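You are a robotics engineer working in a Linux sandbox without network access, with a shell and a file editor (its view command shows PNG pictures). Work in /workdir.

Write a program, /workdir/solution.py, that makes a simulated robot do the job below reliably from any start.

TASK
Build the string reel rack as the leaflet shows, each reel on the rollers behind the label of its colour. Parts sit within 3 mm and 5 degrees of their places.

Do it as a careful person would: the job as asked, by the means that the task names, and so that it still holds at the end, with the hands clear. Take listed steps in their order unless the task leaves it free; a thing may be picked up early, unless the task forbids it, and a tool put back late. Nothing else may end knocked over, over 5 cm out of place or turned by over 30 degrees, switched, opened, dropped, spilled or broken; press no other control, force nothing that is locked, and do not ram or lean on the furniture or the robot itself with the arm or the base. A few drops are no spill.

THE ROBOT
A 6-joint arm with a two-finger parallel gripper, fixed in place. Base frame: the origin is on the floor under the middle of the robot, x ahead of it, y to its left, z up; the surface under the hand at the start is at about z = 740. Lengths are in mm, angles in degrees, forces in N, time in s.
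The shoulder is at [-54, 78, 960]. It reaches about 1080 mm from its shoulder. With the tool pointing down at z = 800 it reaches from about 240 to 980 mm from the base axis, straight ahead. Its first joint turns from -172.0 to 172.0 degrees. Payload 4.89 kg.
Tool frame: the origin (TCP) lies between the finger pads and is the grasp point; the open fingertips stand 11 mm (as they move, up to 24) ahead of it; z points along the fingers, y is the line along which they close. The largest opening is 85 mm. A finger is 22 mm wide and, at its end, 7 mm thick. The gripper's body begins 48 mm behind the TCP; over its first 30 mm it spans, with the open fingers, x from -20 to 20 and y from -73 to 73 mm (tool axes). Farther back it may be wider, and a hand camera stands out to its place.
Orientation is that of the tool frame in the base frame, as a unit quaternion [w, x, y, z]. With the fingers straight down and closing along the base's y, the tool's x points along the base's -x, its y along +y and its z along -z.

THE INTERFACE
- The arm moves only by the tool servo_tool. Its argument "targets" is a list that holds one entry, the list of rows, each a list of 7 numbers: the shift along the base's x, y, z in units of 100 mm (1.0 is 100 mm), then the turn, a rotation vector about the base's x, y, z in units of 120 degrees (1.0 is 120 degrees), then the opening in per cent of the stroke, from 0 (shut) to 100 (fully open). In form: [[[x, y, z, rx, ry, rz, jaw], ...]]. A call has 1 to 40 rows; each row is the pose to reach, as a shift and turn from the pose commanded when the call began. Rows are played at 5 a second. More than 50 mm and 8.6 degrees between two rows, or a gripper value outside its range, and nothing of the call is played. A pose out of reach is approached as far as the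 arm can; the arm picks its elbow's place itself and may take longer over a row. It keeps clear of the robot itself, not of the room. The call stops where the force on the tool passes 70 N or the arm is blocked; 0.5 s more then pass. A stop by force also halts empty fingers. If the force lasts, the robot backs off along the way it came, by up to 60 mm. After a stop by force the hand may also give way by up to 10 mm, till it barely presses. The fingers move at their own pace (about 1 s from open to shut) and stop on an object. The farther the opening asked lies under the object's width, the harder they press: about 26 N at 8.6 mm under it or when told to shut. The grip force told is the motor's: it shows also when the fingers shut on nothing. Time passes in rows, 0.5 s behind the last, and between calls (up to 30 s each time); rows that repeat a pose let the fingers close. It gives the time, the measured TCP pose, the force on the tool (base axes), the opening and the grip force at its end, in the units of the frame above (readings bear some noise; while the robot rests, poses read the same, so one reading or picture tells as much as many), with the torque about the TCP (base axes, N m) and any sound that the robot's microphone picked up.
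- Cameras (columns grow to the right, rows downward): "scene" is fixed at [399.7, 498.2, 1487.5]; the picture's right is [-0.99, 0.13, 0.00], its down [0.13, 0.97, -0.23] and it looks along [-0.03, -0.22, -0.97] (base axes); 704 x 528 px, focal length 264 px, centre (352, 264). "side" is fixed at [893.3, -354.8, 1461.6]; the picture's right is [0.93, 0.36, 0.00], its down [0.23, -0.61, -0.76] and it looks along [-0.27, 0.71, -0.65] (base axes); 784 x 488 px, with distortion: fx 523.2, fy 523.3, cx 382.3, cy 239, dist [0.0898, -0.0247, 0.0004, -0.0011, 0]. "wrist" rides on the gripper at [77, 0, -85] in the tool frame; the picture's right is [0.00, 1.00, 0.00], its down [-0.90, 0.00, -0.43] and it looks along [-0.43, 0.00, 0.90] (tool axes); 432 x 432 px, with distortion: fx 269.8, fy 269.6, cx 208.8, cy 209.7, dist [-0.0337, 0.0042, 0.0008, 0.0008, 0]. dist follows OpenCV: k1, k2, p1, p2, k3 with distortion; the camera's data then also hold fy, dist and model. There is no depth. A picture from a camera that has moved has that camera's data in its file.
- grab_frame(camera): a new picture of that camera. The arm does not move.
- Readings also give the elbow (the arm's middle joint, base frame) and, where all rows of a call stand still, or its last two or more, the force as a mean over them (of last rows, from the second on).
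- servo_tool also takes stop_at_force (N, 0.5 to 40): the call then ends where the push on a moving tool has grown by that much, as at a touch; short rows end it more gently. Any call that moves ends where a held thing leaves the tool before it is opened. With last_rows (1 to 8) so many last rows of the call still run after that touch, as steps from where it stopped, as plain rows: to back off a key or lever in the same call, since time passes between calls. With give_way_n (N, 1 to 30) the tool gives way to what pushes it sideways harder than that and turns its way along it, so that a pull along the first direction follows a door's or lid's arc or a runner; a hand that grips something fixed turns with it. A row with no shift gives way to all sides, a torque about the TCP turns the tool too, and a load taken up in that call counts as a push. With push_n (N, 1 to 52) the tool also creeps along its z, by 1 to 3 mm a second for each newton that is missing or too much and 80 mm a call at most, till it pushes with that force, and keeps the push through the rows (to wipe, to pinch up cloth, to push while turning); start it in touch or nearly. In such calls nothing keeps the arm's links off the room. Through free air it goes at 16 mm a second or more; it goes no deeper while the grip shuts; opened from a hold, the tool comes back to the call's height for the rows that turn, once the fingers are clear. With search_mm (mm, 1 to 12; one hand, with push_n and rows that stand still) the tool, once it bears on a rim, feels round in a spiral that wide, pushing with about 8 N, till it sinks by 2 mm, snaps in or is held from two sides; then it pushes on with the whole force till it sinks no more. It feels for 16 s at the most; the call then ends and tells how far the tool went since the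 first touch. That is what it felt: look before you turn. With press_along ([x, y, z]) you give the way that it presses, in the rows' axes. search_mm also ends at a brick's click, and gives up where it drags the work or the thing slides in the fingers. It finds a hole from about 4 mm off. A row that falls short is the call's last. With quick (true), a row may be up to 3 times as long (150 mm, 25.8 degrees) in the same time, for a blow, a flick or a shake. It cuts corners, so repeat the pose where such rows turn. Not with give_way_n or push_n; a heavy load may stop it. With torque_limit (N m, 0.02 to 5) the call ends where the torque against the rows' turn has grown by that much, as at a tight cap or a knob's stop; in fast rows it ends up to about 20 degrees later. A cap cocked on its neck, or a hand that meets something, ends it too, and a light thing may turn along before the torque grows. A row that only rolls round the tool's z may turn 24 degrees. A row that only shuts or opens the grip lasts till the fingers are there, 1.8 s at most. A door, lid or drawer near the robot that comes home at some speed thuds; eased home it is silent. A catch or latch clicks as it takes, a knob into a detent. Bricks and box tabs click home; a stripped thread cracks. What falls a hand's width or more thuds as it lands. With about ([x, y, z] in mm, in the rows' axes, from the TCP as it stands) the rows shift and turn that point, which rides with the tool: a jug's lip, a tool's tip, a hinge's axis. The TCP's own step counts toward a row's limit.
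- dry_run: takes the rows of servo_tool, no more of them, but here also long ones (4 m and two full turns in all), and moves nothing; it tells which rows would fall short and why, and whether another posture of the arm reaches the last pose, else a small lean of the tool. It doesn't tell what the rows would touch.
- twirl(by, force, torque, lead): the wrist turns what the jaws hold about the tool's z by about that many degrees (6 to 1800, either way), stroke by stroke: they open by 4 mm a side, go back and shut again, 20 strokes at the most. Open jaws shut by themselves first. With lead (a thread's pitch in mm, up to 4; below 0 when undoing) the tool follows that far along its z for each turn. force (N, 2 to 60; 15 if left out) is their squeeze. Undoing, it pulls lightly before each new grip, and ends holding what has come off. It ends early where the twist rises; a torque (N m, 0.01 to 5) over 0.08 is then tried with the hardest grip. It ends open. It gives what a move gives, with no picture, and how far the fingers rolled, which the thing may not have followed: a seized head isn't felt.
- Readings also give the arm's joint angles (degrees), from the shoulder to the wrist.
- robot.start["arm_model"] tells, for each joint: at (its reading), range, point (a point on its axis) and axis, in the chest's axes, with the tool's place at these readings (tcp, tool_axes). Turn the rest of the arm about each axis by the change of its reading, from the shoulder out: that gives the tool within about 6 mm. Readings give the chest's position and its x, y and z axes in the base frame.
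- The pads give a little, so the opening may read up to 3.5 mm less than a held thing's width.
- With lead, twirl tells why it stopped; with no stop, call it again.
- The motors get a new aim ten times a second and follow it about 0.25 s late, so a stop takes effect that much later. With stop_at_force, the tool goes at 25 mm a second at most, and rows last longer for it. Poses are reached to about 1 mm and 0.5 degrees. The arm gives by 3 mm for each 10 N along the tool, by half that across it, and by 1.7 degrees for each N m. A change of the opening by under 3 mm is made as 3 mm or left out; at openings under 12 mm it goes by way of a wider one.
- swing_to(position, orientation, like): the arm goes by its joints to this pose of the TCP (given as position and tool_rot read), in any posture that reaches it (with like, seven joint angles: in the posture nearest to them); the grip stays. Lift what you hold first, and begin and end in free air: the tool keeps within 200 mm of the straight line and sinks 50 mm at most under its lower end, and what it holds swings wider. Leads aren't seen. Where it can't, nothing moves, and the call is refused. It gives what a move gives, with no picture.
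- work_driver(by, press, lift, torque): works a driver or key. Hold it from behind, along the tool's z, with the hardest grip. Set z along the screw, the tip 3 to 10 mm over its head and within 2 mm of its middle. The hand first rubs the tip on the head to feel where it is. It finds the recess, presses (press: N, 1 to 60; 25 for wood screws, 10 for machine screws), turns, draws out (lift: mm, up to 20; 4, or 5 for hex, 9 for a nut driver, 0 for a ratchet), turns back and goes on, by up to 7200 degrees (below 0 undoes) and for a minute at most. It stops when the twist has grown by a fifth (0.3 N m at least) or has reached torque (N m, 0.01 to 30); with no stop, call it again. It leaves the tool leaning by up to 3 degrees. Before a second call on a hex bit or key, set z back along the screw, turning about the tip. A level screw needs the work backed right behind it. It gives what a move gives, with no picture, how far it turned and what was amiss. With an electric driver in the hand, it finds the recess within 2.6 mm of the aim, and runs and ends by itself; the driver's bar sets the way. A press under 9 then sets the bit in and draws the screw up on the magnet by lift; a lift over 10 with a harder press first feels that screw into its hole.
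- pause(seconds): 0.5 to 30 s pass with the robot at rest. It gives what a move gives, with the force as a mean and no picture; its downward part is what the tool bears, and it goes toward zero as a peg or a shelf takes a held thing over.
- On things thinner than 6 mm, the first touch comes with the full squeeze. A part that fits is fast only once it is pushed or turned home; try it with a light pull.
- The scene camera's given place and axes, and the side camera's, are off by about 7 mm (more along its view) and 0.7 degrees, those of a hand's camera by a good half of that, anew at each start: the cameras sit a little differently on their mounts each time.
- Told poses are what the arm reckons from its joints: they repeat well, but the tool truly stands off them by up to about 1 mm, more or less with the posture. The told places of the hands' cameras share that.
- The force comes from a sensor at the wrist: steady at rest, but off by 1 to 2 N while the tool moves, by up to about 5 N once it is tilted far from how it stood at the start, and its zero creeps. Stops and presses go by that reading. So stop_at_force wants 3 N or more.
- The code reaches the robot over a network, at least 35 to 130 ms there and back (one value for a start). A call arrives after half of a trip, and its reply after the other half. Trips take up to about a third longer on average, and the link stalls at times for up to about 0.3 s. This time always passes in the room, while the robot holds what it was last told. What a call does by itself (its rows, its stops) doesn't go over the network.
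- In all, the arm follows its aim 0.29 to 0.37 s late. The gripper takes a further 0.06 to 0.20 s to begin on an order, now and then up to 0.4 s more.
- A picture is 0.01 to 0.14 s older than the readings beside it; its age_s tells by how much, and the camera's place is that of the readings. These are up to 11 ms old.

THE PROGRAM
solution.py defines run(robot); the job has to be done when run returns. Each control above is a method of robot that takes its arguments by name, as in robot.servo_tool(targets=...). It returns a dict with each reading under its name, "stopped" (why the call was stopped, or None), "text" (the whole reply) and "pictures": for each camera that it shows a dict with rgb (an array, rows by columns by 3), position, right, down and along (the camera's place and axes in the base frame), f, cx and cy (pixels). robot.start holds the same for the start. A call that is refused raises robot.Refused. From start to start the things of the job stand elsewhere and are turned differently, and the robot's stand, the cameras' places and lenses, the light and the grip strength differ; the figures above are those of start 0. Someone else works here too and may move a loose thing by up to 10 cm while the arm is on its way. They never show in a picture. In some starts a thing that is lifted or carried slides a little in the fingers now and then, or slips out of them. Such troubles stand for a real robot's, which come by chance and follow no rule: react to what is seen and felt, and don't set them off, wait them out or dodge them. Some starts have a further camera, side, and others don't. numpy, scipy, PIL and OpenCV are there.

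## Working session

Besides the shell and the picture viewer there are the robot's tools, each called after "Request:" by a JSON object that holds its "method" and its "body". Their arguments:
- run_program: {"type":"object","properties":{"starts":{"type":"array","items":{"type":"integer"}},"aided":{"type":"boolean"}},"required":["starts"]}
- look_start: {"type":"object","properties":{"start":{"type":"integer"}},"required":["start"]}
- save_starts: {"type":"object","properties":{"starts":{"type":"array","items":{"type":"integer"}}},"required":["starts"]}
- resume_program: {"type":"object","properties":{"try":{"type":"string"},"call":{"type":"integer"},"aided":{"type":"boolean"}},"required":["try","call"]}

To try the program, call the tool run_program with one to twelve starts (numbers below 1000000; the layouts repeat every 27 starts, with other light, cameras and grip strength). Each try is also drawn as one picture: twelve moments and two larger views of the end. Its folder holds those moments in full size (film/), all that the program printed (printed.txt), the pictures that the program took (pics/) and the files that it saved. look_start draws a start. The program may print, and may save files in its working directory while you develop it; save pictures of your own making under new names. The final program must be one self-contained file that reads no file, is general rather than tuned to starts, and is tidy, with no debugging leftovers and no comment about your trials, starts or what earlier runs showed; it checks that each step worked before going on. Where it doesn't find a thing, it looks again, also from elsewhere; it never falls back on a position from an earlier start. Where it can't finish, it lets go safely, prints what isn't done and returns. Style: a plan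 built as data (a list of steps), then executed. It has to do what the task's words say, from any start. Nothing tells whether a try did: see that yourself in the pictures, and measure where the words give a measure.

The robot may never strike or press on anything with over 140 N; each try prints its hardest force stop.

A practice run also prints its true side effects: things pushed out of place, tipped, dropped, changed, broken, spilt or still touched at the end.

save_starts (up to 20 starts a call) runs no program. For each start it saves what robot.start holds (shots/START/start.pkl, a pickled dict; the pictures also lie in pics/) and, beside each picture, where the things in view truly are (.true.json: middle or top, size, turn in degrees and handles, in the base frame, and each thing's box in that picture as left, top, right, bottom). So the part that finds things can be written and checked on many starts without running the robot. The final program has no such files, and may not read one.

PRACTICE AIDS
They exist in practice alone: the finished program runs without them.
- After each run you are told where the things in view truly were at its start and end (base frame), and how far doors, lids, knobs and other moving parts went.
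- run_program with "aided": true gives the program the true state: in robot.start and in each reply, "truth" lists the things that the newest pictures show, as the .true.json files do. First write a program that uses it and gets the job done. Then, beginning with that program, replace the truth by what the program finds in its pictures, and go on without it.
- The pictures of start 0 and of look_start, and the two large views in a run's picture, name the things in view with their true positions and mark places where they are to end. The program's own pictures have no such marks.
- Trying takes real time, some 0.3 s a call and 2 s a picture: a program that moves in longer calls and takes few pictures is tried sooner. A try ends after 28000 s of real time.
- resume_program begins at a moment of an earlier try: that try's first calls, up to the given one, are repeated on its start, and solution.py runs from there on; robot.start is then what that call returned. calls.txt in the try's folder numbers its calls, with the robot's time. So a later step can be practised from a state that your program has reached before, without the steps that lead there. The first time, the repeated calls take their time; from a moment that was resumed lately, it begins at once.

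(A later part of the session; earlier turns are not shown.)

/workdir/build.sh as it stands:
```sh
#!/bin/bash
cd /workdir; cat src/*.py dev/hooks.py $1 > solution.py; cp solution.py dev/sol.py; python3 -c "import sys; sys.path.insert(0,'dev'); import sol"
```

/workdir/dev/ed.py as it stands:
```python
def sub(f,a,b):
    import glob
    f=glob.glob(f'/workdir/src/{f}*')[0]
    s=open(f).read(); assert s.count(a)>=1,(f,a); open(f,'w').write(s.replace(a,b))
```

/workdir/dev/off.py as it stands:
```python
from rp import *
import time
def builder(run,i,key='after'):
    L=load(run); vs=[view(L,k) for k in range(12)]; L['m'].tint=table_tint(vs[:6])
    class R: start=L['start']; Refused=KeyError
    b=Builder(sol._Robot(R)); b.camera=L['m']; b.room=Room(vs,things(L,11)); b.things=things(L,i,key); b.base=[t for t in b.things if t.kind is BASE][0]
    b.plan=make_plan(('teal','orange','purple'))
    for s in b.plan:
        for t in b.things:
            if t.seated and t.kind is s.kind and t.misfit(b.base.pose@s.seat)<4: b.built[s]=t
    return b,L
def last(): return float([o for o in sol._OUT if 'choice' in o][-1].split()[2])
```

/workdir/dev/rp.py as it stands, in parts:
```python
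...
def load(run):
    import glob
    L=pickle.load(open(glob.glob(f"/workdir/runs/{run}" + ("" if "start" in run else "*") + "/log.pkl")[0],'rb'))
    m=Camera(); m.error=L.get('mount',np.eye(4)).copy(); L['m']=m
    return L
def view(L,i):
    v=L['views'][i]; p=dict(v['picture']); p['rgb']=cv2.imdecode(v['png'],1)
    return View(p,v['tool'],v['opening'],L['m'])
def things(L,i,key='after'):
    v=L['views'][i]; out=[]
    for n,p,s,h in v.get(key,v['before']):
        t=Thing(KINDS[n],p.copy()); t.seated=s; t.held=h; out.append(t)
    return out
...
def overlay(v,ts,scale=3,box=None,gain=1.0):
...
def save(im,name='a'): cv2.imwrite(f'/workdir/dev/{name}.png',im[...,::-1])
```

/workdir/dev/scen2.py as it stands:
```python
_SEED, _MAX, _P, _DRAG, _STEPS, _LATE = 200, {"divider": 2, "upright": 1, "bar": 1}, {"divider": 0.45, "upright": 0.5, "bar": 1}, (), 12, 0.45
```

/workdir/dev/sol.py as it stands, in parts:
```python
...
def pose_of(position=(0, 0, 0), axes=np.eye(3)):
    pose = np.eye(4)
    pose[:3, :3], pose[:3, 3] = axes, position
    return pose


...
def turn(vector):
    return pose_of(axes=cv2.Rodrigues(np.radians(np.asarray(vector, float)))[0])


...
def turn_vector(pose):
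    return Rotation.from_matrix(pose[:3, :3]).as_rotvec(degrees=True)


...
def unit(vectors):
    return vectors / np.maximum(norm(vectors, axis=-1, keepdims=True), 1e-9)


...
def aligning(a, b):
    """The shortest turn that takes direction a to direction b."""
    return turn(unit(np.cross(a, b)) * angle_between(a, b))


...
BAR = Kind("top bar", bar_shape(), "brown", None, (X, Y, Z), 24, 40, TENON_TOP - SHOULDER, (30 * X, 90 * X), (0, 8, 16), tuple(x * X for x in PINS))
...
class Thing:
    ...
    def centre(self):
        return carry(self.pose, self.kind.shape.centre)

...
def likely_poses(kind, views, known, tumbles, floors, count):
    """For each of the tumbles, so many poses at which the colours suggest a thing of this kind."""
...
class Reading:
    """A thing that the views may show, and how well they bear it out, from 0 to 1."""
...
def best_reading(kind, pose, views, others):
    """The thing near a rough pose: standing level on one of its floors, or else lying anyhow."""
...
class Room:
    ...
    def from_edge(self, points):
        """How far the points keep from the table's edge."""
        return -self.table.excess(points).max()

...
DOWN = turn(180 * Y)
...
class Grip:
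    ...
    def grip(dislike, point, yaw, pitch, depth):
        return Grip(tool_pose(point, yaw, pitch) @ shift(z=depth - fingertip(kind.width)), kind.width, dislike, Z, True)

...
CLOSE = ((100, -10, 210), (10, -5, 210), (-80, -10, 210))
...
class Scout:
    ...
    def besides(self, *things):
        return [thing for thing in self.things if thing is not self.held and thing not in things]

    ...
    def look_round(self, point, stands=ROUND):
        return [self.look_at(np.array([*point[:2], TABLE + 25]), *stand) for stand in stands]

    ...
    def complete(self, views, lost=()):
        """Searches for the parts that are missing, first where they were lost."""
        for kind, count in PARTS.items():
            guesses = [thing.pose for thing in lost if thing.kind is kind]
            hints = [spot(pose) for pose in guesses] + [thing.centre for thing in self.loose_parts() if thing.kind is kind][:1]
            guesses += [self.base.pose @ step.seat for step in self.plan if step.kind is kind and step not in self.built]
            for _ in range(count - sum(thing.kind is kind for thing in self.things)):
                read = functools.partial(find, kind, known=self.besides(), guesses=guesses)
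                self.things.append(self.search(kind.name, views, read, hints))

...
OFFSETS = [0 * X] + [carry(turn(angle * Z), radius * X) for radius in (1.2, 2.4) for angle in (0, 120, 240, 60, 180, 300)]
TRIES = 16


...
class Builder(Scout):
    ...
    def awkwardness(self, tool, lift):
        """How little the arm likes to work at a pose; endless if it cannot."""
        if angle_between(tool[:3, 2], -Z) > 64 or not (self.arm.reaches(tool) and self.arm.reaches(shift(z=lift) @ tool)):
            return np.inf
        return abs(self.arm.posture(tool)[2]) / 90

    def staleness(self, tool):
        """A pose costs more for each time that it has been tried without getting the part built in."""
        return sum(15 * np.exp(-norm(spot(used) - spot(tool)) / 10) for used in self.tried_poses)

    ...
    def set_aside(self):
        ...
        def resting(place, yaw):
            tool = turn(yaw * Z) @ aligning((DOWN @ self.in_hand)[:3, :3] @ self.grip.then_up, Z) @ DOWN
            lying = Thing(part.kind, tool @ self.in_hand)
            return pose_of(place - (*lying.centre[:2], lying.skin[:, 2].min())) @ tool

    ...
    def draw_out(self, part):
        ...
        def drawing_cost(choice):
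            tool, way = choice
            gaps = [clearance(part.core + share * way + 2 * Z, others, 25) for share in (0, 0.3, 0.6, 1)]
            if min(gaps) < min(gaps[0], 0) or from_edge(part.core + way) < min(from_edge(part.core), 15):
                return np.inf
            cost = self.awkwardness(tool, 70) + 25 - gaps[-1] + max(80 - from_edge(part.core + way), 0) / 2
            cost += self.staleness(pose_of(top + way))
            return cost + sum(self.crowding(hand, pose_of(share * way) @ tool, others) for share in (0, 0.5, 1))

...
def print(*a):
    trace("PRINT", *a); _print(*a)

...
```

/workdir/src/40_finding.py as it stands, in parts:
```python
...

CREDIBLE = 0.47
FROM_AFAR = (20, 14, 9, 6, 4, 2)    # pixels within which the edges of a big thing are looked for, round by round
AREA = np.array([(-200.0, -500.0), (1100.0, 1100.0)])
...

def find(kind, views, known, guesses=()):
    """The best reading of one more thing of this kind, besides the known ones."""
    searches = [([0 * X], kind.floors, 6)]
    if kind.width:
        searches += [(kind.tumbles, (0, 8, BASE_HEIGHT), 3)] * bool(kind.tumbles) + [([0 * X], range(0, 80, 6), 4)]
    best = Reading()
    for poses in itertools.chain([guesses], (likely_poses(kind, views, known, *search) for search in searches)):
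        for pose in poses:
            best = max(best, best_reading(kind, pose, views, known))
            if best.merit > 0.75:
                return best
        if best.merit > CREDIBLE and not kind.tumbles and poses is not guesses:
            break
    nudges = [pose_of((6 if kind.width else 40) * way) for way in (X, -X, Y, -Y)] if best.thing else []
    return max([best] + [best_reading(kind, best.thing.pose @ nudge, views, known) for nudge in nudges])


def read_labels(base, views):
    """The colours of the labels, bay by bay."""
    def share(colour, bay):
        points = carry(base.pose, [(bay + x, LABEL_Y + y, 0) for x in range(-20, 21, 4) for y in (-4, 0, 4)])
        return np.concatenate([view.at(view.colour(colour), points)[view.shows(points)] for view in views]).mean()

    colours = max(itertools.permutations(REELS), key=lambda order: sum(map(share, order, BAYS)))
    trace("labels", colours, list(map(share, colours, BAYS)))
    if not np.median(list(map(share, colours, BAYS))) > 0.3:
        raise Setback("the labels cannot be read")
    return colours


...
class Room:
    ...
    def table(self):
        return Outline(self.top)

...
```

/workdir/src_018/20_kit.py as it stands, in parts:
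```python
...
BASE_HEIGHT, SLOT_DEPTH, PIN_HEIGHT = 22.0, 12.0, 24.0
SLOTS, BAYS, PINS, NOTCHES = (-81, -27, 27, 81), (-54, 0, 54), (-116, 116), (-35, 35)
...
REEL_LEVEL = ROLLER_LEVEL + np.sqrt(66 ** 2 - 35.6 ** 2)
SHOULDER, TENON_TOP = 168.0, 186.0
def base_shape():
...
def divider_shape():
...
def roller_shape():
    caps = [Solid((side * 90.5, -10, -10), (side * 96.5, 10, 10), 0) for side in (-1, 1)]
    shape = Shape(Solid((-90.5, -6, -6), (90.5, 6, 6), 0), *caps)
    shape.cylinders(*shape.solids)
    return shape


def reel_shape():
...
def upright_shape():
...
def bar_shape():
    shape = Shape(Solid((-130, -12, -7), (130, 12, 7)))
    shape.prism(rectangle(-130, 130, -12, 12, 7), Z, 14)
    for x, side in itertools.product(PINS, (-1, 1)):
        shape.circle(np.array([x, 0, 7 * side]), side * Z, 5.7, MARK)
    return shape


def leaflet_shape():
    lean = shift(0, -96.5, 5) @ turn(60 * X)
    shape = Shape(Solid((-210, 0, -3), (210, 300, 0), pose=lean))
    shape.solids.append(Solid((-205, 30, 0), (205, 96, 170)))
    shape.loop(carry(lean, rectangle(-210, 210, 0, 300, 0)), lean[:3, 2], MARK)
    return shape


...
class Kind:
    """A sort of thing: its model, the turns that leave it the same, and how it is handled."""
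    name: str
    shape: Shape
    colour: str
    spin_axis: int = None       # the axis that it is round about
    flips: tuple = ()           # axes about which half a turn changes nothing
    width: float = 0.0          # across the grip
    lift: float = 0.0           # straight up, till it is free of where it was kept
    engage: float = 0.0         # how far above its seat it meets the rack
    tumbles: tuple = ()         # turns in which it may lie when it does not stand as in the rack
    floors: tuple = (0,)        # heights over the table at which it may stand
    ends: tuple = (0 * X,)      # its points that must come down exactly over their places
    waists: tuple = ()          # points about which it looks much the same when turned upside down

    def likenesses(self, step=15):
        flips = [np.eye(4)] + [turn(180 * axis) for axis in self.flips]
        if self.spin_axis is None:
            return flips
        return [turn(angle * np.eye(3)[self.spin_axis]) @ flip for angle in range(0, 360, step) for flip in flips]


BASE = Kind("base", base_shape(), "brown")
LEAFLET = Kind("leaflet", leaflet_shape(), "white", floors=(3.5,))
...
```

```bash
cd /workdir/dev; export OMP_NUM_THREADS=1 OPENBLAS_NUM_THREADS=1; cp -r ../src ../src_022; cat > t.py <<'E'
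from off import *
for run,i,ps in (('022_start28',123,[(1036,-340,768)]),('022_start35',131,[(607.8,-9.5,755),(466,354,763),(698,-274,747)])):
    b,L=builder(run,i)
    print([round(b.room.from_edge(np.array([p]))) for p in ps])
    known=[t for t in b.things if t.kind is not BAR]
    print([ (t['centre'],t['yaw'],t['tilt']) for t in L['views'][i]['truth'] if 'bar' in t['name']])
    for vi in ((i-2,i-1,i),range(i-2,i+4)):
      vs=[view(L,k) for k in vi]
      for slope in (0,12,24,36):
        out=[]
        for roll in (0,45,90,135):
            t0=time.time()
            tv=turn_vector(turn(slope*Y)@turn(roll*X))
            rs=[best_reading(BAR,p,vs,known) for p in likely_poses(BAR,vs,known,[tv],(0,8,22),3)]
            r=max(rs+[Reading()])
            out.append(f"{r.merit:.2f} {r.thing.centre.round() if r.thing else None} {time.time()-t0:.1f}s")
        print(len(vs),slope,' | '.join(out))
E
python3 t.py
```

```text
[-70]
[([551.0, 538.0, 805.0], -127.0, 61)]
3 0 0.00 None 0.4s | 0.00 None 0.4s | 0.28 [540. 529. 759.] 0.8s | 0.00 None 0.5s
3 12 0.00 None 0.6s | 0.00 None 0.6s | 0.34 [542. 525. 787.] 0.9s | 0.00 None 0.6s
3 24 0.00 None 0.7s | 0.63 [551. 539. 806.] 1.1s | 0.12 [550. 539. 801.] 1.0s | 0.00 None 0.7s
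3 36 0.00 None 1.0s | 0.15 [543. 529. 827.] 0.8s | 0.19 [550. 532. 834.] 1.2s | 0.00 None 0.9s
6 0 0.00 [536. 515. 763.] 1.4s | 0.16 [533. 526. 760.] 1.2s | 0.00 None 1.2s | 0.14 [575. 570. 787.] 1.1s
6 12 0.22 [547. 536. 797.] 1.7s | 0.20 [565. 557. 789.] 1.7s | 0.15 [599. 607. 779.] 2.0s | 0.09 [603. 606. 782.] 2.0s
6 24 0.25 [550. 539. 804.] 1.9s | 0.52 [551. 540. 807.] 2.6s | 0.24 [554. 536. 810.] 2.3s | 0.19 [544. 536. 811.] 2.5s
6 36 0.20 [556. 545. 817.] 2.0s | 0.19 [560. 547. 829.] 2.9s | 0.18 [560. 545. 828.] 2.7s | 0.18 [552. 537. 825.] 2.3s
[-22, 134, -146]
[([502.0, 325.0, 796.0], 3.0, 84)]
3 0 0.35 [574.  24. 755.] 2.4s | 0.09 [528. -23. 761.] 2.6s | 0.35 [595.  11. 761.] 2.6s | 0.17 [614.   9. 773.] 2.6s
3 12 0.28 [640.   4. 797.] 3.0s | 0.31 [655. -22. 779.] 3.0s | 0.23 [504. 325. 787.] 3.1s | 0.12 [601.  29. 777.] 2.8s
3 24 0.28 [490. 321. 800.] 3.2s | 0.21 [644.  14. 803.] 2.8s | 0.52 [529. 326. 808.] 3.1s | 0.30 [505. 321. 803.] 3.0s
3 36 0.12 [542. 106. 832.] 2.6s | 0.40 [652.  41. 834.] 2.6s | 0.27 [533. 322. 826.] 2.7s | 0.32 [659.  28. 837.] 2.5s
6 0 0.07 [ 589. -143.  747.] 3.3s | 0.13 [392. 310. 776.] 3.5s | 0.04 [ 565. -122.  769.] 3.5s | 0.06 [ 565. -122.  778.] 3.6s
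6 12 0.06 [ 555. -126.  773.] 3.6s | 0.07 [ 582. -118.  781.] 3.3s | 0.23 [504. 325. 787.] 3.5s | 0.05 [ 550. -122.  779.] 3.4s
6 24 0.28 [490. 321. 800.] 3.4s | 0.06 [549. -85. 807.] 3.0s | 0.52 [529. 326. 808.] 3.5s | 0.30 [505. 321. 803.] 4.4s
6 36 0.10 [ 636. -128.  820.] 3.7s | 0.23 [529. 323. 824.] 3.7s | 0.27 [533. 322. 826.] 3.7s | 0.18 [425. 152. 827.] 3.1s
```

```bash
cd /workdir/dev; export OMP_NUM_THREADS=1 OPENBLAS_NUM_THREADS=1; cat > e.py <<'E'
from ed import sub
s=open('/workdir/src/40_finding.py').read()
a=s.index('def find(kind'); b=s.index('def read_labels')
s=s[:a]+'''def find(kind, views, known, guesses=(), room=None):
    """The best reading of one more thing of this kind, besides the known ones. With a room, on its table."""
    def read(pose):
        reading = best_reading(kind, pose, views, known)
        if room and reading.thing:
            reading.merit *= np.interp(room.from_edge(reading.thing.centre[None]), (-20, 10), (0.45, 1))
        return reading

    searches = [(CERTAIN, [0 * X], kind.floors, 6)]     # the merit that makes it needless, turns, floors, count
    if kind.width:
        searches += [(CERTAIN, kind.tumbles, (0, 8, BASE_HEIGHT), 3),
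                     (CERTAIN if kind.tumbles else CREDIBLE, [0 * X], range(0, 80, 6), 4),
                     (0.6, kind.slants, (0, 8, BASE_HEIGHT), 3)]
    best = max(map(read, guesses), default=Reading())
    for enough, turns, floors, count in searches:
        for pose in likely_poses(kind, views, known, turns, floors, count) if turns and best.merit < enough else ():
            best = max(best, read(pose))
            if best.merit > CERTAIN:
                break
    for size, ways in [(size, (X, Y, Z)) for size in (24, 12, 6)] if kind.width else [(40, (X, Y))]:
        if 0 < best.merit < CERTAIN:
            best = max(best, *(read(best.thing.pose @ pose_of(side * way)) for way in ways for side in (-size, size)))
    return best


'''+s[b:]
s=s.replace("CREDIBLE = 0.47\n","CREDIBLE, CERTAIN = 0.47, 0.75\n")
open('/workdir/src/40_finding.py','w').write(s)
s=open('/workdir/src/20_kit.py').read()
s=s.replace('''    floors: tuple = (0,)  ''','''    slants: tuple = ()          # further turns in which it may be propped on other things
    floors: tuple = (0,)  ''')
a=s.index('BASE = Kind('); b=s.index('PARTS = ')
s=s[:a]+'''def sloping(slopes, rolls):
    return tuple(turn_vector(turn(slope * Y) @ turn(roll * X)) for slope in slopes for roll in rolls)


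BASE = Kind("base", base_shape(), "brown")
LEAFLET = Kind("leaflet", leaflet_shape(), "white", floors=(3.5,))
DIVIDER = Kind("divider", divider_shape(), "black", flips=(Z,), width=16, lift=70, engage=SLOT_DEPTH,
               tumbles=(30 * X, 60 * X, 90 * X, 180 * X, 90 * Y), slants=sloping((20, 45, 70), (0, 45, 90, 135)),
               floors=(0, 8, BASE_HEIGHT), ends=(55 * X - 30 * Z, -55 * X - 30 * Z), waists=(0 * Z,))
ROLLER = Kind("roller", roller_shape(), "steel", spin_axis=0, flips=(Z,), width=12, lift=40, engage=20,
              slants=sloping((8, 18, 30), (0,)), floors=(0, 8), ends=(85 * X, -85 * X))
UPRIGHT = Kind("upright", upright_shape(), "yellow", spin_axis=2, width=20, lift=70, engage=PIN_HEIGHT,
               tumbles=(90 * X,), slants=sloping((78, 66, 52, 36, 18), (0,)), floors=(0, 8), waists=(SHOULDER / 2 * Z,))
BAR = Kind("top bar", bar_shape(), "brown", flips=(X, Y, Z), width=24, lift=40, engage=TENON_TOP - SHOULDER,
           tumbles=(30 * X, 90 * X), slants=sloping((12, 24, 36), (0, 45, 90, 135)),
           floors=(0, 8, 16), ends=tuple(x * X for x in PINS))
REELS = {colour: Kind(f"{colour} reel", reel_shape(), colour, spin_axis=1, flips=(Z,), width=30, lift=75, engage=14,
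                      floors=(8, BASE_HEIGHT + REEL_LEVEL - 60))
         for colour in ("teal", "purple", "orange")}
'''+s[b:]
open('/workdir/src/20_kit.py','w').write(s)
sub('70','''read = functools.partial(find, kind, known=self.besides(), guesses=guesses)''','''read = functools.partial(find, kind, known=self.besides(), guesses=guesses, room=self.room if self.plan else None)''')
sub('80','''            tool = turn(yaw * Z) @ aligning((DOWN @ self.in_hand)[:3, :3] @ self.grip.then_up, Z) @ DOWN
''','''            lean = turn_vector(aligning((DOWN @ self.in_hand)[:3, :3] @ self.grip.then_up, Z))
            tool = turn(yaw * Z) @ turn(unit(lean) * min(norm(lean), MOST_LEAN - 1)) @ DOWN
''')
sub('80','''-Z) > 64 or''','''-Z) > MOST_LEAN or''')
sub('80','''TRIES = 16
''','''MOST_LEAN = 64
TRIES = 16
''')
sub('80','''            cost = self.awkwardness(tool, 70) + 25 - gaps[-1] + max(80 - from_edge(part.core + way), 0) / 2
            cost += self.staleness(pose_of(top + way))
''','''            cost = 25 - gaps[-1] + max(80 - from_edge(part.core + way), 0) / 2 + max(norm((top + way)[:2]) - 800, 0) / 3
            cost += self.awkwardness(tool, 70) + self.awkwardness(pose_of(way) @ tool, 70) + self.staleness(pose_of(top + way))
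''')
E
python3 e.py; cd ..; ./build.sh; cd dev; cat > t.py <<'E'
from off import *
for run,i in (('022_start28',123),('022_start35',131),('022_start35',150)):
    b,L=builder(run,i)
    known=[t for t in b.things if t.kind is not BAR]
    print([ (t['centre'],t['yaw'],t['tilt']) for t in L['views'][i]['truth'] if 'bar' in t['name']])
    for vi in ((i-2,i-1,i),range(i-2,i+4)):
      vs=[view(L,k) for k in vi]; t0=time.time()
      r=find(BAR,vs,known,room=b.room); print(run,len(vs),round(r.merit,2),r.thing and r.thing.centre,round(time.time()-t0))
E
python3 t.py
```

```text
[([551.0, 538.0, 805.0], -127.0, 61)]
022_start28 3 0.63 [550.51 538.94 805.31] 11
022_start28 6 0.66 [550.62 538.96 805.47] 23
[([502.0, 325.0, 796.0], 3.0, 84)]
022_start35 3 0.69 [502.56 325.18 796.8 ] 29
022_start35 6 0.69 [502.56 325.18 796.8 ] 34
[([477.0, 315.0, 791.0], 9.0, 90)]
022_start35 3 0.48 [466.47 354.49 763.  ] 43
022_start35 6 0.73 [477.27 314.72 791.58] 144
```

```bash
cd /workdir/dev; export OMP_NUM_THREADS=1 OPENBLAS_NUM_THREADS=1; cat > e.py <<'E'
from ed import sub
sub('70','''                views += self.look_round(reading.thing.centre, CLOSE)
''','''                views += self.look_round(reading.thing.centre, CLOSE)
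                reading = Reading(0.8 * reading.merit, reading.thing)
''')
sub('20','''slants=sloping((78, 66, 52, 36, 18), (0,)), floors=(0, 8), waists=(SHOULDER / 2 * Z,))''','''slants=sloping((78, 66, 52, 36, 18), (0,)),
               floors=(0, 8, BASE_HEIGHT), waists=(SHOULDER / 2 * Z,))''')
E
python3 e.py; cd ..; ./build.sh "dev/scen2.py dev/stage2.py"
```

```text
(no output)
```

Request:
{"method": "run_program", "body": {"starts": [28,35,40,31,29,32,34,36,38,41], "aided": true}}

```text
start 28: the program ran to its end; ended at 1095 s after 543 calls; force stops 0; side effects: none; picture: runs/023_start28/film.png
truly, at the start (base frame, mm): reel rack base middle [565.0, 403.0, 763.0], turned -48.0 degrees; black divider middle [399.0, 762.0, 778.0], turned -154.0 degrees; black divider middle [349.0, 867.0, 770.0], turned 143.0 degrees; black divider middle [245.0, 806.0, 770.0], turned -117.0 degrees; black divider middle [453.0, 624.0, 778.0], turned 128.0 degrees; steel roller middle [269.0, 523.0, 758.0], turned -135.0 degrees; yellow upright middle [474.0, 569.0, 841.0], turned -45.0 degrees; steel roller middle [308.0, 562.0, 758.0], turned -135.0 degrees; yellow upright middle [524.0, 619.0, 841.0], turned -45.0 degrees; wooden top bar middle [349.0, 603.0, 763.0], turned -45.0 degrees; teal string reel middle [796.0, 202.0, 808.0], turned -135.0 degrees; orange string reel middle [846.0, 153.0, 808.0], turned -135.0 degrees; purple string reel middle [750.0, 255.0, 808.0], turned -135.0 degrees; reel board middle [798.0, 204.0, 771.0], turned -45.0 degrees
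truly, at the end (base frame, mm): reel rack base middle [565.0, 403.0, 763.0], turned -48.0 degrees; black divider middle [519.0, 471.0, 780.0], turned 132.0 degrees; black divider middle [591.0, 391.0, 780.0], turned 132.0 degrees; black divider middle [555.0, 431.0, 780.0], turned 132.0 degrees; black divider middle [627.0, 350.0, 780.0], turned 132.0 degrees; steel roller middle [548.0, 386.0, 800.0], turned 42.0 degrees; yellow upright middle [495.0, 497.0, 855.0], turned -115.0 degrees; steel roller middle [600.0, 434.0, 800.0], turned 42.0 degrees; yellow upright middle [651.0, 324.0, 855.0], turned 22.0 degrees; wooden top bar middle [573.0, 410.0, 937.0], turned -48.0 degrees; teal string reel middle [538.0, 451.0, 855.0], turned -138.0 degrees; orange string reel middle [574.0, 411.0, 855.0], turned -138.0 degrees; purple string reel middle [609.0, 370.0, 855.0], turned -138.0 degrees
divider into slot 4: staged drop 16/20
divider into slot 4: the part slipped out of the fingers
divider into slot 4: staged drop 11/16
top bar onto the uprights: staged drop 21/31
upright onto pin 1: the fingers met something beside the top bar
The rack is built.
real 2196 cpu 304

start 35: the program ran to its end; ended at 1228 s after 550 calls; force stops 0; side effects: rack handle was dropped, not set down; rack web3 was dropped, not set down; picture: runs/023_start35/film.png
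truly, at the start (base frame, mm): reel rack base middle [612.0, 297.0, 763.0], turned -107.0 degrees; black divider middle [392.0, 664.0, 778.0], turned -49.0 degrees; black divider middle [429.0, 622.0, 778.0], turned -49.0 degrees; black divider middle [454.0, 533.0, 778.0], turned -159.0 degrees; black divider middle [373.0, 744.0, 770.0], turned 5.0 degrees; steel roller middle [302.0, 435.0, 758.0], turned -139.0 degrees; yellow upright middle [510.0, 465.0, 841.0], turned -49.0 degrees; steel roller middle [343.0, 471.0, 758.0], turned -139.0 degrees; yellow upright middle [563.0, 511.0, 841.0], turned -49.0 degrees; wooden top bar middle [387.0, 509.0, 763.0], turned -49.0 degrees; teal string reel middle [832.0, 96.0, 808.0], turned -135.0 degrees; orange string reel middle [881.0, 47.0, 808.0], turned -135.0 degrees; purple string reel middle [785.0, 149.0, 808.0], turned -135.0 degrees
truly, at the end (base frame, mm): reel rack base middle [612.0, 297.0, 763.0], turned -107.0 degrees; black divider middle [630.0, 320.0, 780.0], turned -107.0 degrees; black divider middle [646.0, 372.0, 780.0], turned -107.0 degrees; black divider middle [599.0, 217.0, 780.0], turned -107.0 degrees; black divider middle [614.0, 268.0, 780.0], turned -107.0 degrees; steel roller middle [589.0, 305.0, 800.0], turned 163.0 degrees; yellow upright middle [588.0, 184.0, 855.0], turned -26.0 degrees; steel roller middle [656.0, 284.0, 800.0], turned 163.0 degrees; yellow upright middle [656.0, 405.0, 855.0], turned -174.0 degrees; wooden top bar middle [623.0, 294.0, 937.0], turned 73.0 degrees; teal string reel middle [638.0, 346.0, 856.0], turned 163.0 degrees; orange string reel middle [623.0, 295.0, 856.0], turned 163.0 degrees; purple string reel middle [607.0, 243.0, 856.0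], turned 163.0 degrees
divider into slot 2: staged drop 13/26
divider into slot 3: staged drop 9/22
divider into slot 3: the fingers missed the divider
divider into slot 4: staged drop 16/25
The rack is built.
real 2245 cpu 360

start 40: the program ran to its end; ended at 1066 s after 463 calls; force stops 0; side effects: rack handle was dropped, not set down; rack web0 was dropped, not set down; rack web1 was dropped, not set down; picture: runs/023_start40/film.png
truly, at the start (base frame, mm): reel rack base middle [619.0, 377.0, 763.0], turned -48.0 degrees; black divider middle [527.0, 737.0, 770.0], turned -140.0 degrees; black divider middle [389.0, 746.0, 778.0], turned 138.0 degrees; black divider middle [445.0, 643.0, 778.0], turned -50.0 degrees; black divider middle [481.0, 600.0, 778.0], turned -50.0 degrees; steel roller middle [280.0, 501.0, 758.0], turned -140.0 degrees; yellow upright middle [489.0, 529.0, 841.0], turned -50.0 degrees; steel roller middle [322.0, 536.0, 758.0], turned -140.0 degrees; yellow upright middle [542.0, 574.0, 841.0], turned -50.0 degrees; wooden top bar middle [376.0, 568.0, 763.0], turned 125.0 degrees; teal string reel middle [832.0, 167.0, 808.0], turned -135.0 degrees; orange string reel middle [881.0, 117.0, 808.0], turned -135.0 degrees; purple string reel middle [785.0, 219.0, 808.0], turned -135.0 degrees; rack parts board middle [378.0, 583.0, 754.0], turned -50.0 degrees
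truly, at the end (base frame, mm): reel rack base middle [619.0, 377.0, 763.0], turned -48.0 degrees; black divider middle [681.0, 324.0, 780.0], turned 132.0 degrees; black divider middle [645.0, 364.0, 780.0], turned -48.0 degrees; black divider middle [573.0, 445.0, 780.0], turned -48.0 degrees; black divider middle [609.0, 404.0, 780.0], turned -48.0 degrees; steel roller middle [601.0, 360.0, 800.0], turned 42.0 degrees; yellow upright middle [550.0, 471.0, 855.0], turned -122.0 degrees; steel roller middle [654.0, 407.0, 800.0], turned 42.0 degrees; yellow upright middle [705.0, 298.0, 855.0], turned 43.0 degrees; wooden top bar middle [628.0, 384.0, 937.0], turned -48.0 degrees; teal string reel middle [591.0, 425.0, 856.0], turned -138.0 degrees; orange string reel middle [627.0, 385.0, 856.0], turned -138.0 degrees; purple string reel middle [663.0, 343.0, 856.0], turned -138.0 degrees
divider into slot 2: staged drop 14/22
divider into slot 2: staged drop 12/23
divider into slot 3: the part slipped out of the fingers
top bar onto the uprights: staged drop 23/30
The rack is built.
real 2019 cpu 369

start 31: the program ran to its end; ended at 1847 s after 932 calls; force stops 0; side effects: rack handle was dropped, not set down; rack web1 was dropped, not set down; rack web3 was dropped, not set down; picture: runs/023_start31/film.png
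truly, at the start (base frame, mm): reel rack base middle [629.0, 222.0, 763.0], turned 123.0 degrees; black divider middle [454.0, 654.0, 770.0], turned 91.0 degrees; black divider middle [549.0, 574.0, 770.0], turned 44.0 degrees; black divider middle [390.0, 511.0, 778.0], turned 21.0 degrees; black divider middle [496.0, 463.0, 778.0], turned -45.0 degrees; steel roller middle [304.0, 347.0, 758.0], turned -135.0 degrees; yellow upright middle [510.0, 393.0, 841.0], turned -45.0 degrees; steel roller middle [343.0, 385.0, 758.0], turned -135.0 degrees; yellow upright middle [559.0, 442.0, 841.0], turned -45.0 degrees; wooden top bar middle [384.0, 426.0, 763.0], turned -45.0 degrees; teal string reel middle [832.0, 26.0, 808.0], turned -135.0 degrees; orange string reel middle [881.0, -24.0, 808.0], turned -135.0 degrees; purple string reel middle [785.0, 78.0, 808.0], turned -135.0 degrees
truly, at the end (base frame, mm): reel rack base middle [629.0, 222.0, 763.0], turned 123.0 degrees; black divider middle [664.0, 148.0, 780.0], turned 123.0 degrees; black divider middle [576.0, 284.0, 780.0], turned -57.0 degrees; black divider middle [635.0, 193.0, 780.0], turned -57.0 degrees; black divider middle [605.0, 239.0, 780.0], turned -57.0 degrees; steel roller middle [650.0, 235.0, 800.0], turned -147.0 degrees; yellow upright middle [682.0, 119.0, 855.0], turned 35.0 degrees; steel roller middle [591.0, 197.0, 800.0], turned -147.0 degrees; yellow upright middle [557.0, 314.0, 855.0], turned -59.0 degrees; wooden top bar middle [620.0, 216.0, 937.0], turned -57.0 degrees; teal string reel middle [649.0, 171.0, 856.0], turned -147.0 degrees; orange string reel middle [620.0, 217.0, 856.0], turned -147.0 degrees; purple string reel middle [591.0, 262.0, 856.0], turned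 -147.0 degrees
divider into slot 3: staged drop 10/21
divider into slot 3: staged drop 3/8
divider into slot 3: the part slipped out of the fingers
divider into slot 3: staged drop 15/34
divider into slot 3: staged drop 4/11
divider into slot 4: the fingers met something beside the divider
divider into slot 4: the fingers met something beside the divider
divider into slot 4: the fingers met something beside the divider
divider into slot 4: the fingers met something beside the divider
divider into slot 4: the part slipped out of the fingers
The rack is built.
real 2924 cpu 389

start 29: the program ran to its end; ended at 1312 s after 594 calls; force stops 0; side effects: rack web3 was dropped, not set down; rack post1 was dropped, not set down; rack handle was dropped, not set down; picture: runs/023_start29/film.png
truly, at the start (base frame, mm): reel rack base middle [579.0, 150.0, 763.0], turned -154.0 degrees; black divider middle [428.0, 469.0, 778.0], turned -70.0 degrees; black divider middle [351.0, 517.0, 778.0], turned 94.0 degrees; black divider middle [258.0, 592.0, 770.0], turned -41.0 degrees; black divider middle [474.0, 583.0, 770.0], turned -118.0 degrees; steel roller middle [269.0, 311.0, 758.0], turned -135.0 degrees; yellow upright middle [474.0, 357.0, 841.0], turned -45.0 degrees; steel roller middle [308.0, 350.0, 758.0], turned -135.0 degrees; yellow upright middle [524.0, 407.0, 841.0], turned -45.0 degrees; wooden top bar middle [349.0, 391.0, 763.0], turned -45.0 degrees; teal string reel middle [796.0, -10.0, 808.0], turned -135.0 degrees; orange string reel middle [846.0, -59.0, 808.0], turned -135.0 degrees; purple string reel middle [750.0, 42.0, 808.0], turned -135.0 degrees; rack parts board middle [359.0, 402.0, 754.0], turned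 -45.0 degrees
truly, at the end (base frame, mm): reel rack base middle [579.0, 150.0, 763.0], turned -154.0 degrees; black divider middle [657.0, 175.0, 780.0], turned -155.0 degrees; black divider middle [609.0, 152.0, 780.0], turned 25.0 degrees; black divider middle [560.0, 129.0, 780.0], turned -154.0 degrees; black divider middle [511.0, 106.0, 780.0], turned -155.0 degrees; steel roller middle [569.0, 173.0, 800.0], turned -64.0 degrees; yellow upright middle [689.0, 190.0, 855.0], turned 142.0 degrees; steel roller middle [599.0, 109.0, 800.0], turned -65.0 degrees; yellow upright middle [479.0, 90.0, 855.0], turned 64.0 degrees; wooden top bar middle [870.0, 119.0, 747.0], turned -40.0 degrees; teal string reel middle [633.0, 164.0, 855.0], turned 115.0 degrees; orange string reel middle [584.0, 141.0, 856.0], turned -65.0 degrees; purple string reel middle [535.0, 118.0, 856.0], turned 115.0 degrees
divider into slot 3: staged drop 14/23
divider into slot 3: staged drop 10/19
upright onto pin 1: staged drop 20/26
top bar onto the uprights: staged drop 12/18
top bar onto the uprights: the fingers met something beside the top bar
top bar onto the uprights: the fingers met something beside the top bar
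top bar onto the uprights: the fingers met something beside the top bar
top bar onto the uprights: the fingers met something beside the top bar
top bar onto the uprights: the fingers met something beside the top bar
top bar onto the uprights: the fingers met something beside the top bar
top bar onto the uprights: the fingers met something beside the top bar
top bar onto the uprights: the fingers met something beside the top bar
top bar onto the uprights: the fingers met something beside the top bar
top bar onto the uprights: the fingers met something beside the top bar
top bar onto the uprights: the fingers met something beside the top bar
top bar onto the uprights: the fingers met something beside the top bar
top bar onto the uprights: the fingers met something beside the top bar
top bar onto the uprights: the fingers met something beside the top bar
Giving up, as 16 tries did not get the top bar onto the uprights. Not done: top bar onto the uprights.
real 2086 cpu 247

start 32: the program ran to its end; ended at 3301 s after 1043 calls; force stops 0; side effects: rack post0 was dropped, not set down; rack web3 was dropped, not set down; rack handle was dropped, not set down; picture: runs/023_start32/film.png
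truly, at the start (base frame, mm): reel rack base middle [653.0, 374.0, 763.0], turned 122.0 degrees; black divider middle [322.0, 801.0, 770.0], turned 129.0 degrees; black divider middle [468.0, 754.0, 770.0], turned -132.0 degrees; black divider middle [454.0, 643.0, 778.0], turned -44.0 degrees; black divider middle [529.0, 632.0, 778.0], turned 145.0 degrees; steel roller middle [304.0, 485.0, 758.0], turned -134.0 degrees; yellow upright middle [509.0, 534.0, 841.0], turned -44.0 degrees; steel roller middle [342.0, 525.0, 758.0], turned -134.0 degrees; yellow upright middle [558.0, 584.0, 841.0], turned -44.0 degrees; wooden top bar middle [383.0, 566.0, 763.0], turned -44.0 degrees; teal string reel middle [832.0, 167.0, 808.0], turned -135.0 degrees; orange string reel middle [881.0, 118.0, 808.0], turned -135.0 degrees; purple string reel middle [785.0, 219.0, 808.0], turned -135.0 degrees
truly, at the end (base frame, mm): reel rack base middle [653.0, 374.0, 763.0], turned 122.0 degrees; black divider middle [658.0, 346.0, 780.0], turned 122.0 degrees; black divider middle [630.0, 391.0, 780.0], turned 122.0 degrees; black divider middle [686.0, 300.0, 780.0], turned -59.0 degrees; black divider middle [602.0, 438.0, 780.0], turned 122.0 degrees; steel roller middle [674.0, 387.0, 800.0], turned 32.0 degrees; yellow upright middle [583.0, 468.0, 855.0], turned -72.0 degrees; steel roller middle [614.0, 350.0, 800.0], turned 32.0 degrees; yellow upright middle [705.0, 270.0, 855.0], turned 27.0 degrees; wooden top bar middle [644.0, 368.0, 937.0], turned 121.0 degrees; teal string reel middle [672.0, 323.0, 855.0], turned -148.0 degrees; orange string reel middle [645.0, 368.0, 855.0], turned -148.0 degrees; purple string reel middle [617.0, 413.0, 855.0],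 turned -150.0 degrees
divider into slot 4: staged drop 11/17
divider into slot 4: the part slipped out of the fingers
upright onto pin 1: staged drop 9/16
upright onto pin 1: the upright is not where it was
upright onto pin 1: the upright is not where it was
upright onto pin 1: the upright is not where it was
top bar onto the uprights: staged drop 21/33
The rack is built.
real 4884 cpu 1422

start 34: the program ran to its end; ended at 854 s after 414 calls; force stops 0; side effects: rack handle was dropped, not set down; rack web2 was dropped, not set down; rack post0 was dropped, not set down; rack web1 was dropped, not set down; picture: runs/023_start34/film.png
truly, at the start (base frame, mm): reel rack base middle [601.0, 164.0, 763.0], turned 59.0 degrees; black divider middle [428.0, 523.0, 778.0], turned 130.0 degrees; black divider middle [298.0, 661.0, 770.0], turned 93.0 degrees; black divider middle [465.0, 487.0, 778.0], turned 125.0 degrees; black divider middle [460.0, 428.0, 778.0], turned -45.0 degrees; steel roller middle [269.0, 311.0, 758.0], turned -135.0 degrees; yellow upright middle [474.0, 357.0, 841.0], turned -45.0 degrees; steel roller middle [308.0, 350.0, 758.0], turned -135.0 degrees; yellow upright middle [524.0, 407.0, 841.0], turned -45.0 degrees; wooden top bar middle [349.0, 391.0, 763.0], turned -45.0 degrees; teal string reel middle [796.0, -10.0, 808.0], turned -135.0 degrees; orange string reel middle [846.0, -59.0, 808.0], turned -135.0 degrees; purple string reel middle [750.0, 43.0, 808.0], turned -135.0 degrees; rack parts board middle [359.0, 402.0, 754.0], turned -45.0 degrees
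truly, at the end (base frame, mm): reel rack base middle [601.0, 164.0, 763.0], turned 59.0 degrees; black divider middle [550.0, 100.0, 780.0], turned 59.0 degrees; black divider middle [633.0, 240.0, 780.0], turned 59.0 degrees; black divider middle [605.0, 193.0, 780.0], turned 59.0 degrees; black divider middle [578.0, 146.0, 780.0], turned -121.0 degrees; steel roller middle [622.0, 152.0, 800.0], turned -31.0 degrees; yellow upright middle [650.0, 270.0, 855.0], turned 98.0 degrees; steel roller middle [561.0, 188.0, 800.0], turned -31.0 degrees; yellow upright middle [532.0, 70.0, 855.0], turned -37.0 degrees; wooden top bar middle [592.0, 170.0, 937.0], turned -121.0 degrees; teal string reel middle [564.0, 123.0, 855.0], turned 149.0 degrees; orange string reel middle [592.0, 170.0, 855.0], turned 149.0 degrees; purple string reel middle [619.0, 216.0, 855.0], turned 149.0 degrees
divider into slot 3: staged drop 16/20
divider into slot 4: staged drop 22/38
upright onto pin 2: staged drop 16/22
top bar onto the uprights: the part slipped out of the fingers
top bar onto the uprights: staged drop 12/18
The rack is built.
real 1707 cpu 217

start 36: the program ran to its end; ended at 986 s after 405 calls; force stops 0; side effects: rack post0 on the floor; picture: runs/023_start36/film.png
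truly, at the start (base frame, mm): reel rack base middle [600.0, 341.0, 763.0], turned 112.0 degrees; black divider middle [373.0, 606.0, 778.0], turned 154.0 degrees; black divider middle [366.0, 817.0, 770.0], turned -52.0 degrees; black divider middle [473.0, 706.0, 770.0], turned -134.0 degrees; black divider middle [460.0, 581.0, 778.0], turned -46.0 degrees; steel roller middle [253.0, 454.0, 758.0], turned -136.0 degrees; yellow upright middle [459.0, 495.0, 841.0], turned -46.0 degrees; steel roller middle [292.0, 492.0, 758.0], turned -136.0 degrees; yellow upright middle [510.0, 543.0, 841.0], turned -46.0 degrees; wooden top bar middle [334.0, 532.0, 763.0], turned -46.0 degrees; teal string reel middle [796.0, 132.0, 808.0], turned -135.0 degrees; orange string reel middle [846.0, 82.0, 808.0], turned -135.0 degrees; purple string reel middle [750.0, 184.0, 808.0], turned -135.0 degrees; rack parts board middle [345.0, 542.0, 754.0], turned -46.0 degrees
truly, at the end (base frame, mm): reel rack base middle [600.0, 341.0, 763.0], turned 112.0 degrees; black divider middle [621.0, 262.0, 780.0], turned 112.0 degrees; black divider middle [600.0, 312.0, 780.0], turned -68.0 degrees; black divider middle [580.0, 362.0, 780.0], turned 112.0 degrees; black divider middle [560.0, 412.0, 780.0], turned -68.0 degrees; steel roller middle [623.0, 350.0, 800.0], turned 22.0 degrees; yellow upright middle [728.0, 158.0, 10.0], turned -167.0 degrees; steel roller middle [558.0, 324.0, 800.0], turned 22.0 degrees; yellow upright middle [510.0, 543.0, 841.0], turned -46.0 degrees; wooden top bar middle [334.0, 532.0, 763.0], turned -46.0 degrees; teal string reel middle [611.0, 286.0, 856.0], turned -158.0 degrees; orange string reel middle [591.0, 337.0, 855.0], turned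 -158.0 degrees; purple string reel middle [570.0, 387.0, 855.0], turned -158.0 degrees
divider into slot 2: staged drop 18/25
divider into slot 2: staged drop 9/13
divider into slot 4: the part slipped out of the fingers
upright onto pin 1: staged drop 7/15
Giving up, as the upright is not to be found. Not done: upright onto pin 1, upright onto pin 2, top bar onto the uprights.
real 1986 cpu 378

start 38: the program ran to its end; ended at 1019 s after 438 calls; force stops 0; side effects: rack post1 was dropped, not set down; rack handle was dropped, not set down; rack web0 was dropped, not set down; rack web3 was dropped, not set down; picture: runs/023_start38/film.png
truly, at the start (base frame, mm): reel rack base middle [515.0, 350.0, 763.0], turned 35.0 degrees; black divider middle [259.0, 790.0, 770.0], turned -26.0 degrees; black divider middle [346.0, 684.0, 778.0], turned -45.0 degrees; black divider middle [468.0, 731.0, 770.0], turned -32.0 degrees; black divider middle [381.0, 639.0, 778.0], turned -53.0 degrees; steel roller middle [233.0, 488.0, 758.0], turned -135.0 degrees; yellow upright middle [439.0, 534.0, 841.0], turned -45.0 degrees; steel roller middle [272.0, 527.0, 758.0], turned -135.0 degrees; yellow upright middle [488.0, 583.0, 841.0], turned -45.0 degrees; wooden top bar middle [293.0, 550.0, 759.0], turned -45.0 degrees; teal string reel middle [736.0, 192.0, 808.0], turned -149.0 degrees; orange string reel middle [772.0, 131.0, 808.0], turned -149.0 degrees; purple string reel middle [704.0, 254.0, 808.0], turned -149.0 degrees; rack parts board middle [324.0, 578.0, 754.0], turned -45.0 degrees
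truly, at the end (base frame, mm): reel rack base middle [515.0, 350.0, 763.0], turned 35.0 degrees; black divider middle [574.0, 406.0, 780.0], turned -145.0 degrees; black divider middle [486.0, 343.0, 780.0], turned -145.0 degrees; black divider middle [442.0, 312.0, 780.0], turned -145.0 degrees; black divider middle [530.0, 375.0, 780.0], turned -145.0 degrees; steel roller middle [529.0, 330.0, 800.0], turned 125.0 degrees; yellow upright middle [414.0, 291.0, 855.0], turned -60.0 degrees; steel roller middle [488.0, 388.0, 800.0], turned 125.0 degrees; yellow upright middle [603.0, 427.0, 855.0], turned -143.0 degrees; wooden top bar middle [509.0, 359.0, 937.0], turned -144.0 degrees; teal string reel middle [464.0, 327.0, 855.0], turned 125.0 degrees; orange string reel middle [508.0, 359.0, 855.0], turned 125.0 degrees; purple string reel middle [553.0, 391.0, 855.0], turned -55.0 degrees
divider into slot 1: staged drop 14/25
divider into slot 3: staged drop 18/23
upright onto pin 1: staged drop 6/15
top bar onto the uprights: staged drop 15/19
The rack is built.
real 2008 cpu 321

start 41: the program ran to its end; ended at 1027 s after 488 calls; force stops 0; side effects: rack handle was dropped, not set down; rack post0 was dropped, not set down; rack web2 was dropped, not set down; picture: runs/023_start41/film.png
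truly, at the start (base frame, mm): reel rack base middle [679.0, 262.0, 763.0], turned -23.0 degrees; black divider middle [410.0, 761.0, 770.0], turned -101.0 degrees; black divider middle [520.0, 666.0, 778.0], turned 146.0 degrees; black divider middle [527.0, 573.0, 778.0], turned -45.0 degrees; black divider middle [547.0, 518.0, 778.0], turned -66.0 degrees; steel roller middle [375.0, 417.0, 758.0], turned -135.0 degrees; yellow upright middle [581.0, 463.0, 841.0], turned -45.0 degrees; steel roller middle [414.0, 456.0, 758.0], turned -135.0 degrees; yellow upright middle [630.0, 513.0, 841.0], turned -45.0 degrees; wooden top bar middle [455.0, 497.0, 763.0], turned -45.0 degrees; teal string reel middle [902.0, 96.0, 808.0], turned -135.0 degrees; orange string reel middle [952.0, 47.0, 808.0], turned -135.0 degrees; purple string reel middle [856.0, 149.0, 808.0], turned -135.0 degrees; rack parts board middle [465.0, 508.0, 754.0], turned -45.0 degrees
truly, at the end (base frame, mm): reel rack base middle [679.0, 262.0, 763.0], turned -23.0 degrees; black divider middle [709.0, 261.0, 780.0], turned -23.0 degrees; black divider middle [610.0, 304.0, 780.0], turned 157.0 degrees; black divider middle [758.0, 240.0, 780.0], turned 157.0 degrees; black divider middle [659.0, 282.0, 780.0], turned -23.0 degrees; steel roller middle [670.0, 239.0, 800.0], turned -113.0 degrees; yellow upright middle [791.0, 226.0, 855.0], turned 44.0 degrees; steel roller middle [698.0, 304.0, 800.0], turned -113.0 degrees; yellow upright middle [577.0, 318.0, 855.0], turned -94.0 degrees; wooden top bar middle [684.0, 272.0, 937.0], turned -23.0 degrees; teal string reel middle [635.0, 293.0, 855.0], turned -113.0 degrees; orange string reel middle [683.0, 272.0, 855.0],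 turned -113.0 degrees; purple string reel middle [734.0, 250.0, 855.0], turned 67.0 degrees
divider into slot 1: staged drop 9/19
divider into slot 2: the part slipped out of the fingers
divider into slot 3: the part slipped out of the fingers
recover: stopped in row 2: the held thing left the tool
divider into slot 4: the part slipped out of the fingers
upright onto pin 1: staged drop 7/11
top bar onto the uprights: staged drop 11/17
The rack is built.
real 1987 cpu 255
```

```bash
cd /workdir/runs; n=$(grep -n "staged drop 12/18" 023_start29/trace.txt | head -1 | cut -d: -f1); sed -n "$((n-2)),$((n+150))p" 023_start29/trace.txt | grep -E "grip |PRINT|found|true|fit part|choice|view" | grep -v "PRINT" | cut -c1-150 | head -60
```

```text
[409]    true wooden top bar [519.0, 214.0, 998.0] 4.0 6 in tool [-32.9  -1.   16.4] w 23.9
[410]    true wooden top bar [467.0, 291.0, 747.0] 47.0 0 in tool [  8.4 211.4 246.2] w 33.8
[415] view 126
[417] view 127
[419] view 128
[419] found base 0.85 [579.04 150.97 763.  ] [  -0.      0.   -154.44]
[419] found top bar 0.85 [465.72 291.73 747.  ] [ 0.    0.   47.15]
[419] choice 7.33
[419] choice 0.29
[419] grip top bar [465.72 291.73 747.  ] [-32.     0.    19.15] lean 0.0 38 None
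[421] view 129
[421] fit part 0.96 154 [-0.04 -0.17  0.01] [-0.   -0.    0.07]
[426] view 130
[428] view 131
[430] view 132
[430] reviewed top bar 0.82 [ 0.12  0.06 -0.01]
[430] choice 8.78
[430] choice 0.29
[430] grip top bar [465.94 291.64 747.01] [32.   -0.   19.15] lean 0.0 38 None
[432] view 133
[432] fit part 0.91 154 [-0.55 -0.26  0.  ] [-0.    0.    0.08]
[437] view 134
[439] view 135
[441] view 136
[441] reviewed top bar 0.83 [ 0.14  0.78 -0.01]
[441] choice 13.14
[441] choice 0.3
[441] grip top bar [465.89 291.85 747.  ] [-45.     0.    19.15] lean 0.0 38 None
[443] view 137
[443] fit part 0.94 142 [-0.23 -0.03  0.  ] [-0.   -0.    0.01]
[448] view 138
[450] view 139
[452] view 140
[452] reviewed top bar 0.82 [ 0.05  0.03 -0.  ]
[452] choice 14.52
[452] choice 0.3
[452] grip top bar [465.8  291.69 747.  ] [45.   -0.   19.15] lean 0.0 38 None
[454] view 141
[454] fit part 0.94 142 [-0.26 -0.23  0.  ] [-0.   -0.    0.11]
[459] view 142
[461] view 143
[463] view 144
[463] reviewed top bar 0.8 [ 0.23  0.4  -0.  ]
[463] choice 22.77
[463] choice 2.27
[463] grip top bar [466.03 291.74 747.  ] [-28.67   0.    18.86] lean 10.0 38 None
[465] view 145
[465] fit part 0.93 111 [-0.3   0.01 -0.  ] [-0.   -0.   -0.01]
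[470] view 146
[472] view 147
[474] view 148
[474] reviewed top bar 0.81 [-0.06  0.27  0.  ]
[474] choice 24.49
[474] choice 2.27
[474] grip top bar [465.75 291.8  747.  ] [28.67 -0.   18.86] lean 10.0 38 None
[476] view 149
[476] fit part 0.93 109 [-0.22 -0.27  0.  ] [-0.   -0.    0.05]
[481] view 150
[483] view 151
[485] view 152
```

```bash
cd /workdir/dev; export OMP_NUM_THREADS=1 OPENBLAS_NUM_THREADS=1; cat > t.py <<'E'
from off import *
L=load('023_start29')
for c in list(range(419,425))+[433,434,444,445]:
    n,kw,r=L['calls'][c]
    if 'position' in r: print(c,r['position'],r['wrist_force'],r['stopped'],r['grip_width'])
ims=[overlay(view(L,k),[t for t in things(L,k) if t.kind is BAR],1.5) for k in (129,130,131)]
save(np.hstack(ims))
E
python3 t.py; grep -E "grip top|true wooden|draw out|set aside" ../runs/023_start29/trace.txt | tail -22 | cut -c1-150
```

```text
419 [443.3, 268.6, 831.2] [-0.8, 0.3, 0.3] None 38.4
421 [443.5, 268.7, 816.2] [-0.8, 0.4, 0.6] None 38.4
422 [443.3, 268.6, 770.4] [-0.3, 0.0, 2.2] stopped in row 11: the force on the tool changed by as much as was asked; the commanded pose now lies on the row's line, as far along as the tool got 38.4
423 [444.2, 268.2, 840.6] [-0.7, 0.0, 0.3] None 38.4
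424 [444.5, 264.9, 966.0] [-0.8, -0.3, -0.2] None 85.1
433 [487.0, 315.0, 770.1] [-1.2, 0.2, 1.3] stopped in row 11: the force on the tool changed by as much as was asked; the commanded pose now lies on the row's line, as far along as the tool got 38.4
434 [486.8, 314.8, 840.2] [-0.8, -0.1, 0.5] None 38.4
444 [434.7, 259.0, 770.4] [-1.2, -0.3, 1.6] stopped in row 11: the force on the tool changed by as much as was asked; the commanded pose now lies on the row's line, as far along as the tool got 37.6
445 [434.7, 259.0, 840.8] [-0.7, 0.0, 0.3] None 37.6
[409]    true wooden top bar [519.0, 214.0, 998.0] 4.0 6 in tool [-32.9  -1.   16.4] w 23.9
[410]    true wooden top bar [467.0, 291.0, 747.0] 47.0 0 in tool [  8.4 211.4 246.2] w 33.8
[419] grip top bar [465.72 291.73 747.  ] [-32.     0.    19.15] lean 0.0 38 None
[430] grip top bar [465.94 291.64 747.01] [32.   -0.   19.15] lean 0.0 38 None
[441] grip top bar [465.89 291.85 747.  ] [-45.     0.    19.15] lean 0.0 38 None
[452] grip top bar [465.8  291.69 747.  ] [45.   -0.   19.15] lean 0.0 38 None
[463] grip top bar [466.03 291.74 747.  ] [-28.67   0.    18.86] lean 10.0 38 None
[474] grip top bar [465.75 291.8  747.  ] [28.67 -0.   18.86] lean 10.0 38 None
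[485] grip top bar [465.98 291.75 747.  ] [-52.58   0.    20.82] lean 20.0 38 None
[496] grip top bar [465.91 291.73 747.01] [52.58 -0.   20.82] lean 20.0 38 None
[507] grip top bar [465.97 291.72 747.  ] [-24.42  -0.    20.82] lean 20.0 38 None
[518] grip top bar [466.02 291.61 747.  ] [24.42 -0.   20.82] lean 20.0 38 None
[529] grip top bar [465.82 291.79 747.  ] [-48.33   0.    18.86] lean 10.0 38 None
[540] grip top bar [465.79 291.8  747.01] [48.33 -0.   18.86] lean 10.0 38 None
[551] grip top bar [465.81 291.62 747.  ] [-35.33  -0.    18.86] lean 10.0 38 None
[562] grip top bar [465.85 291.71 747.  ] [35.33 -0.   18.86] lean 10.0 38 None
[573] grip top bar [465.96 291.65 747.  ] [ 0.   -0.   20.15] lean 0.0 38 [0. 0. 1.]
[579]    true wooden top bar [466.0, 291.0, 786.0] 47.0 0 in tool [ 0.5 -1.1 24.4] w 23.9
[581] set aside [870. 120. 740.] 320
[582]    true wooden top bar [871.0, 118.0, 792.0] -40.0 0 in tool [-1.4 -0.8 24.3] w 23.9
[584]    true wooden top bar [870.0, 118.0, 782.0] -40.0 0 in tool [-0.7 -1.5 24.2] w 23.9
[585]    true wooden top bar [870.0, 119.0, 747.0] -40.0 0 in tool [-0.5 -0.8 24.5] w 23.9
```

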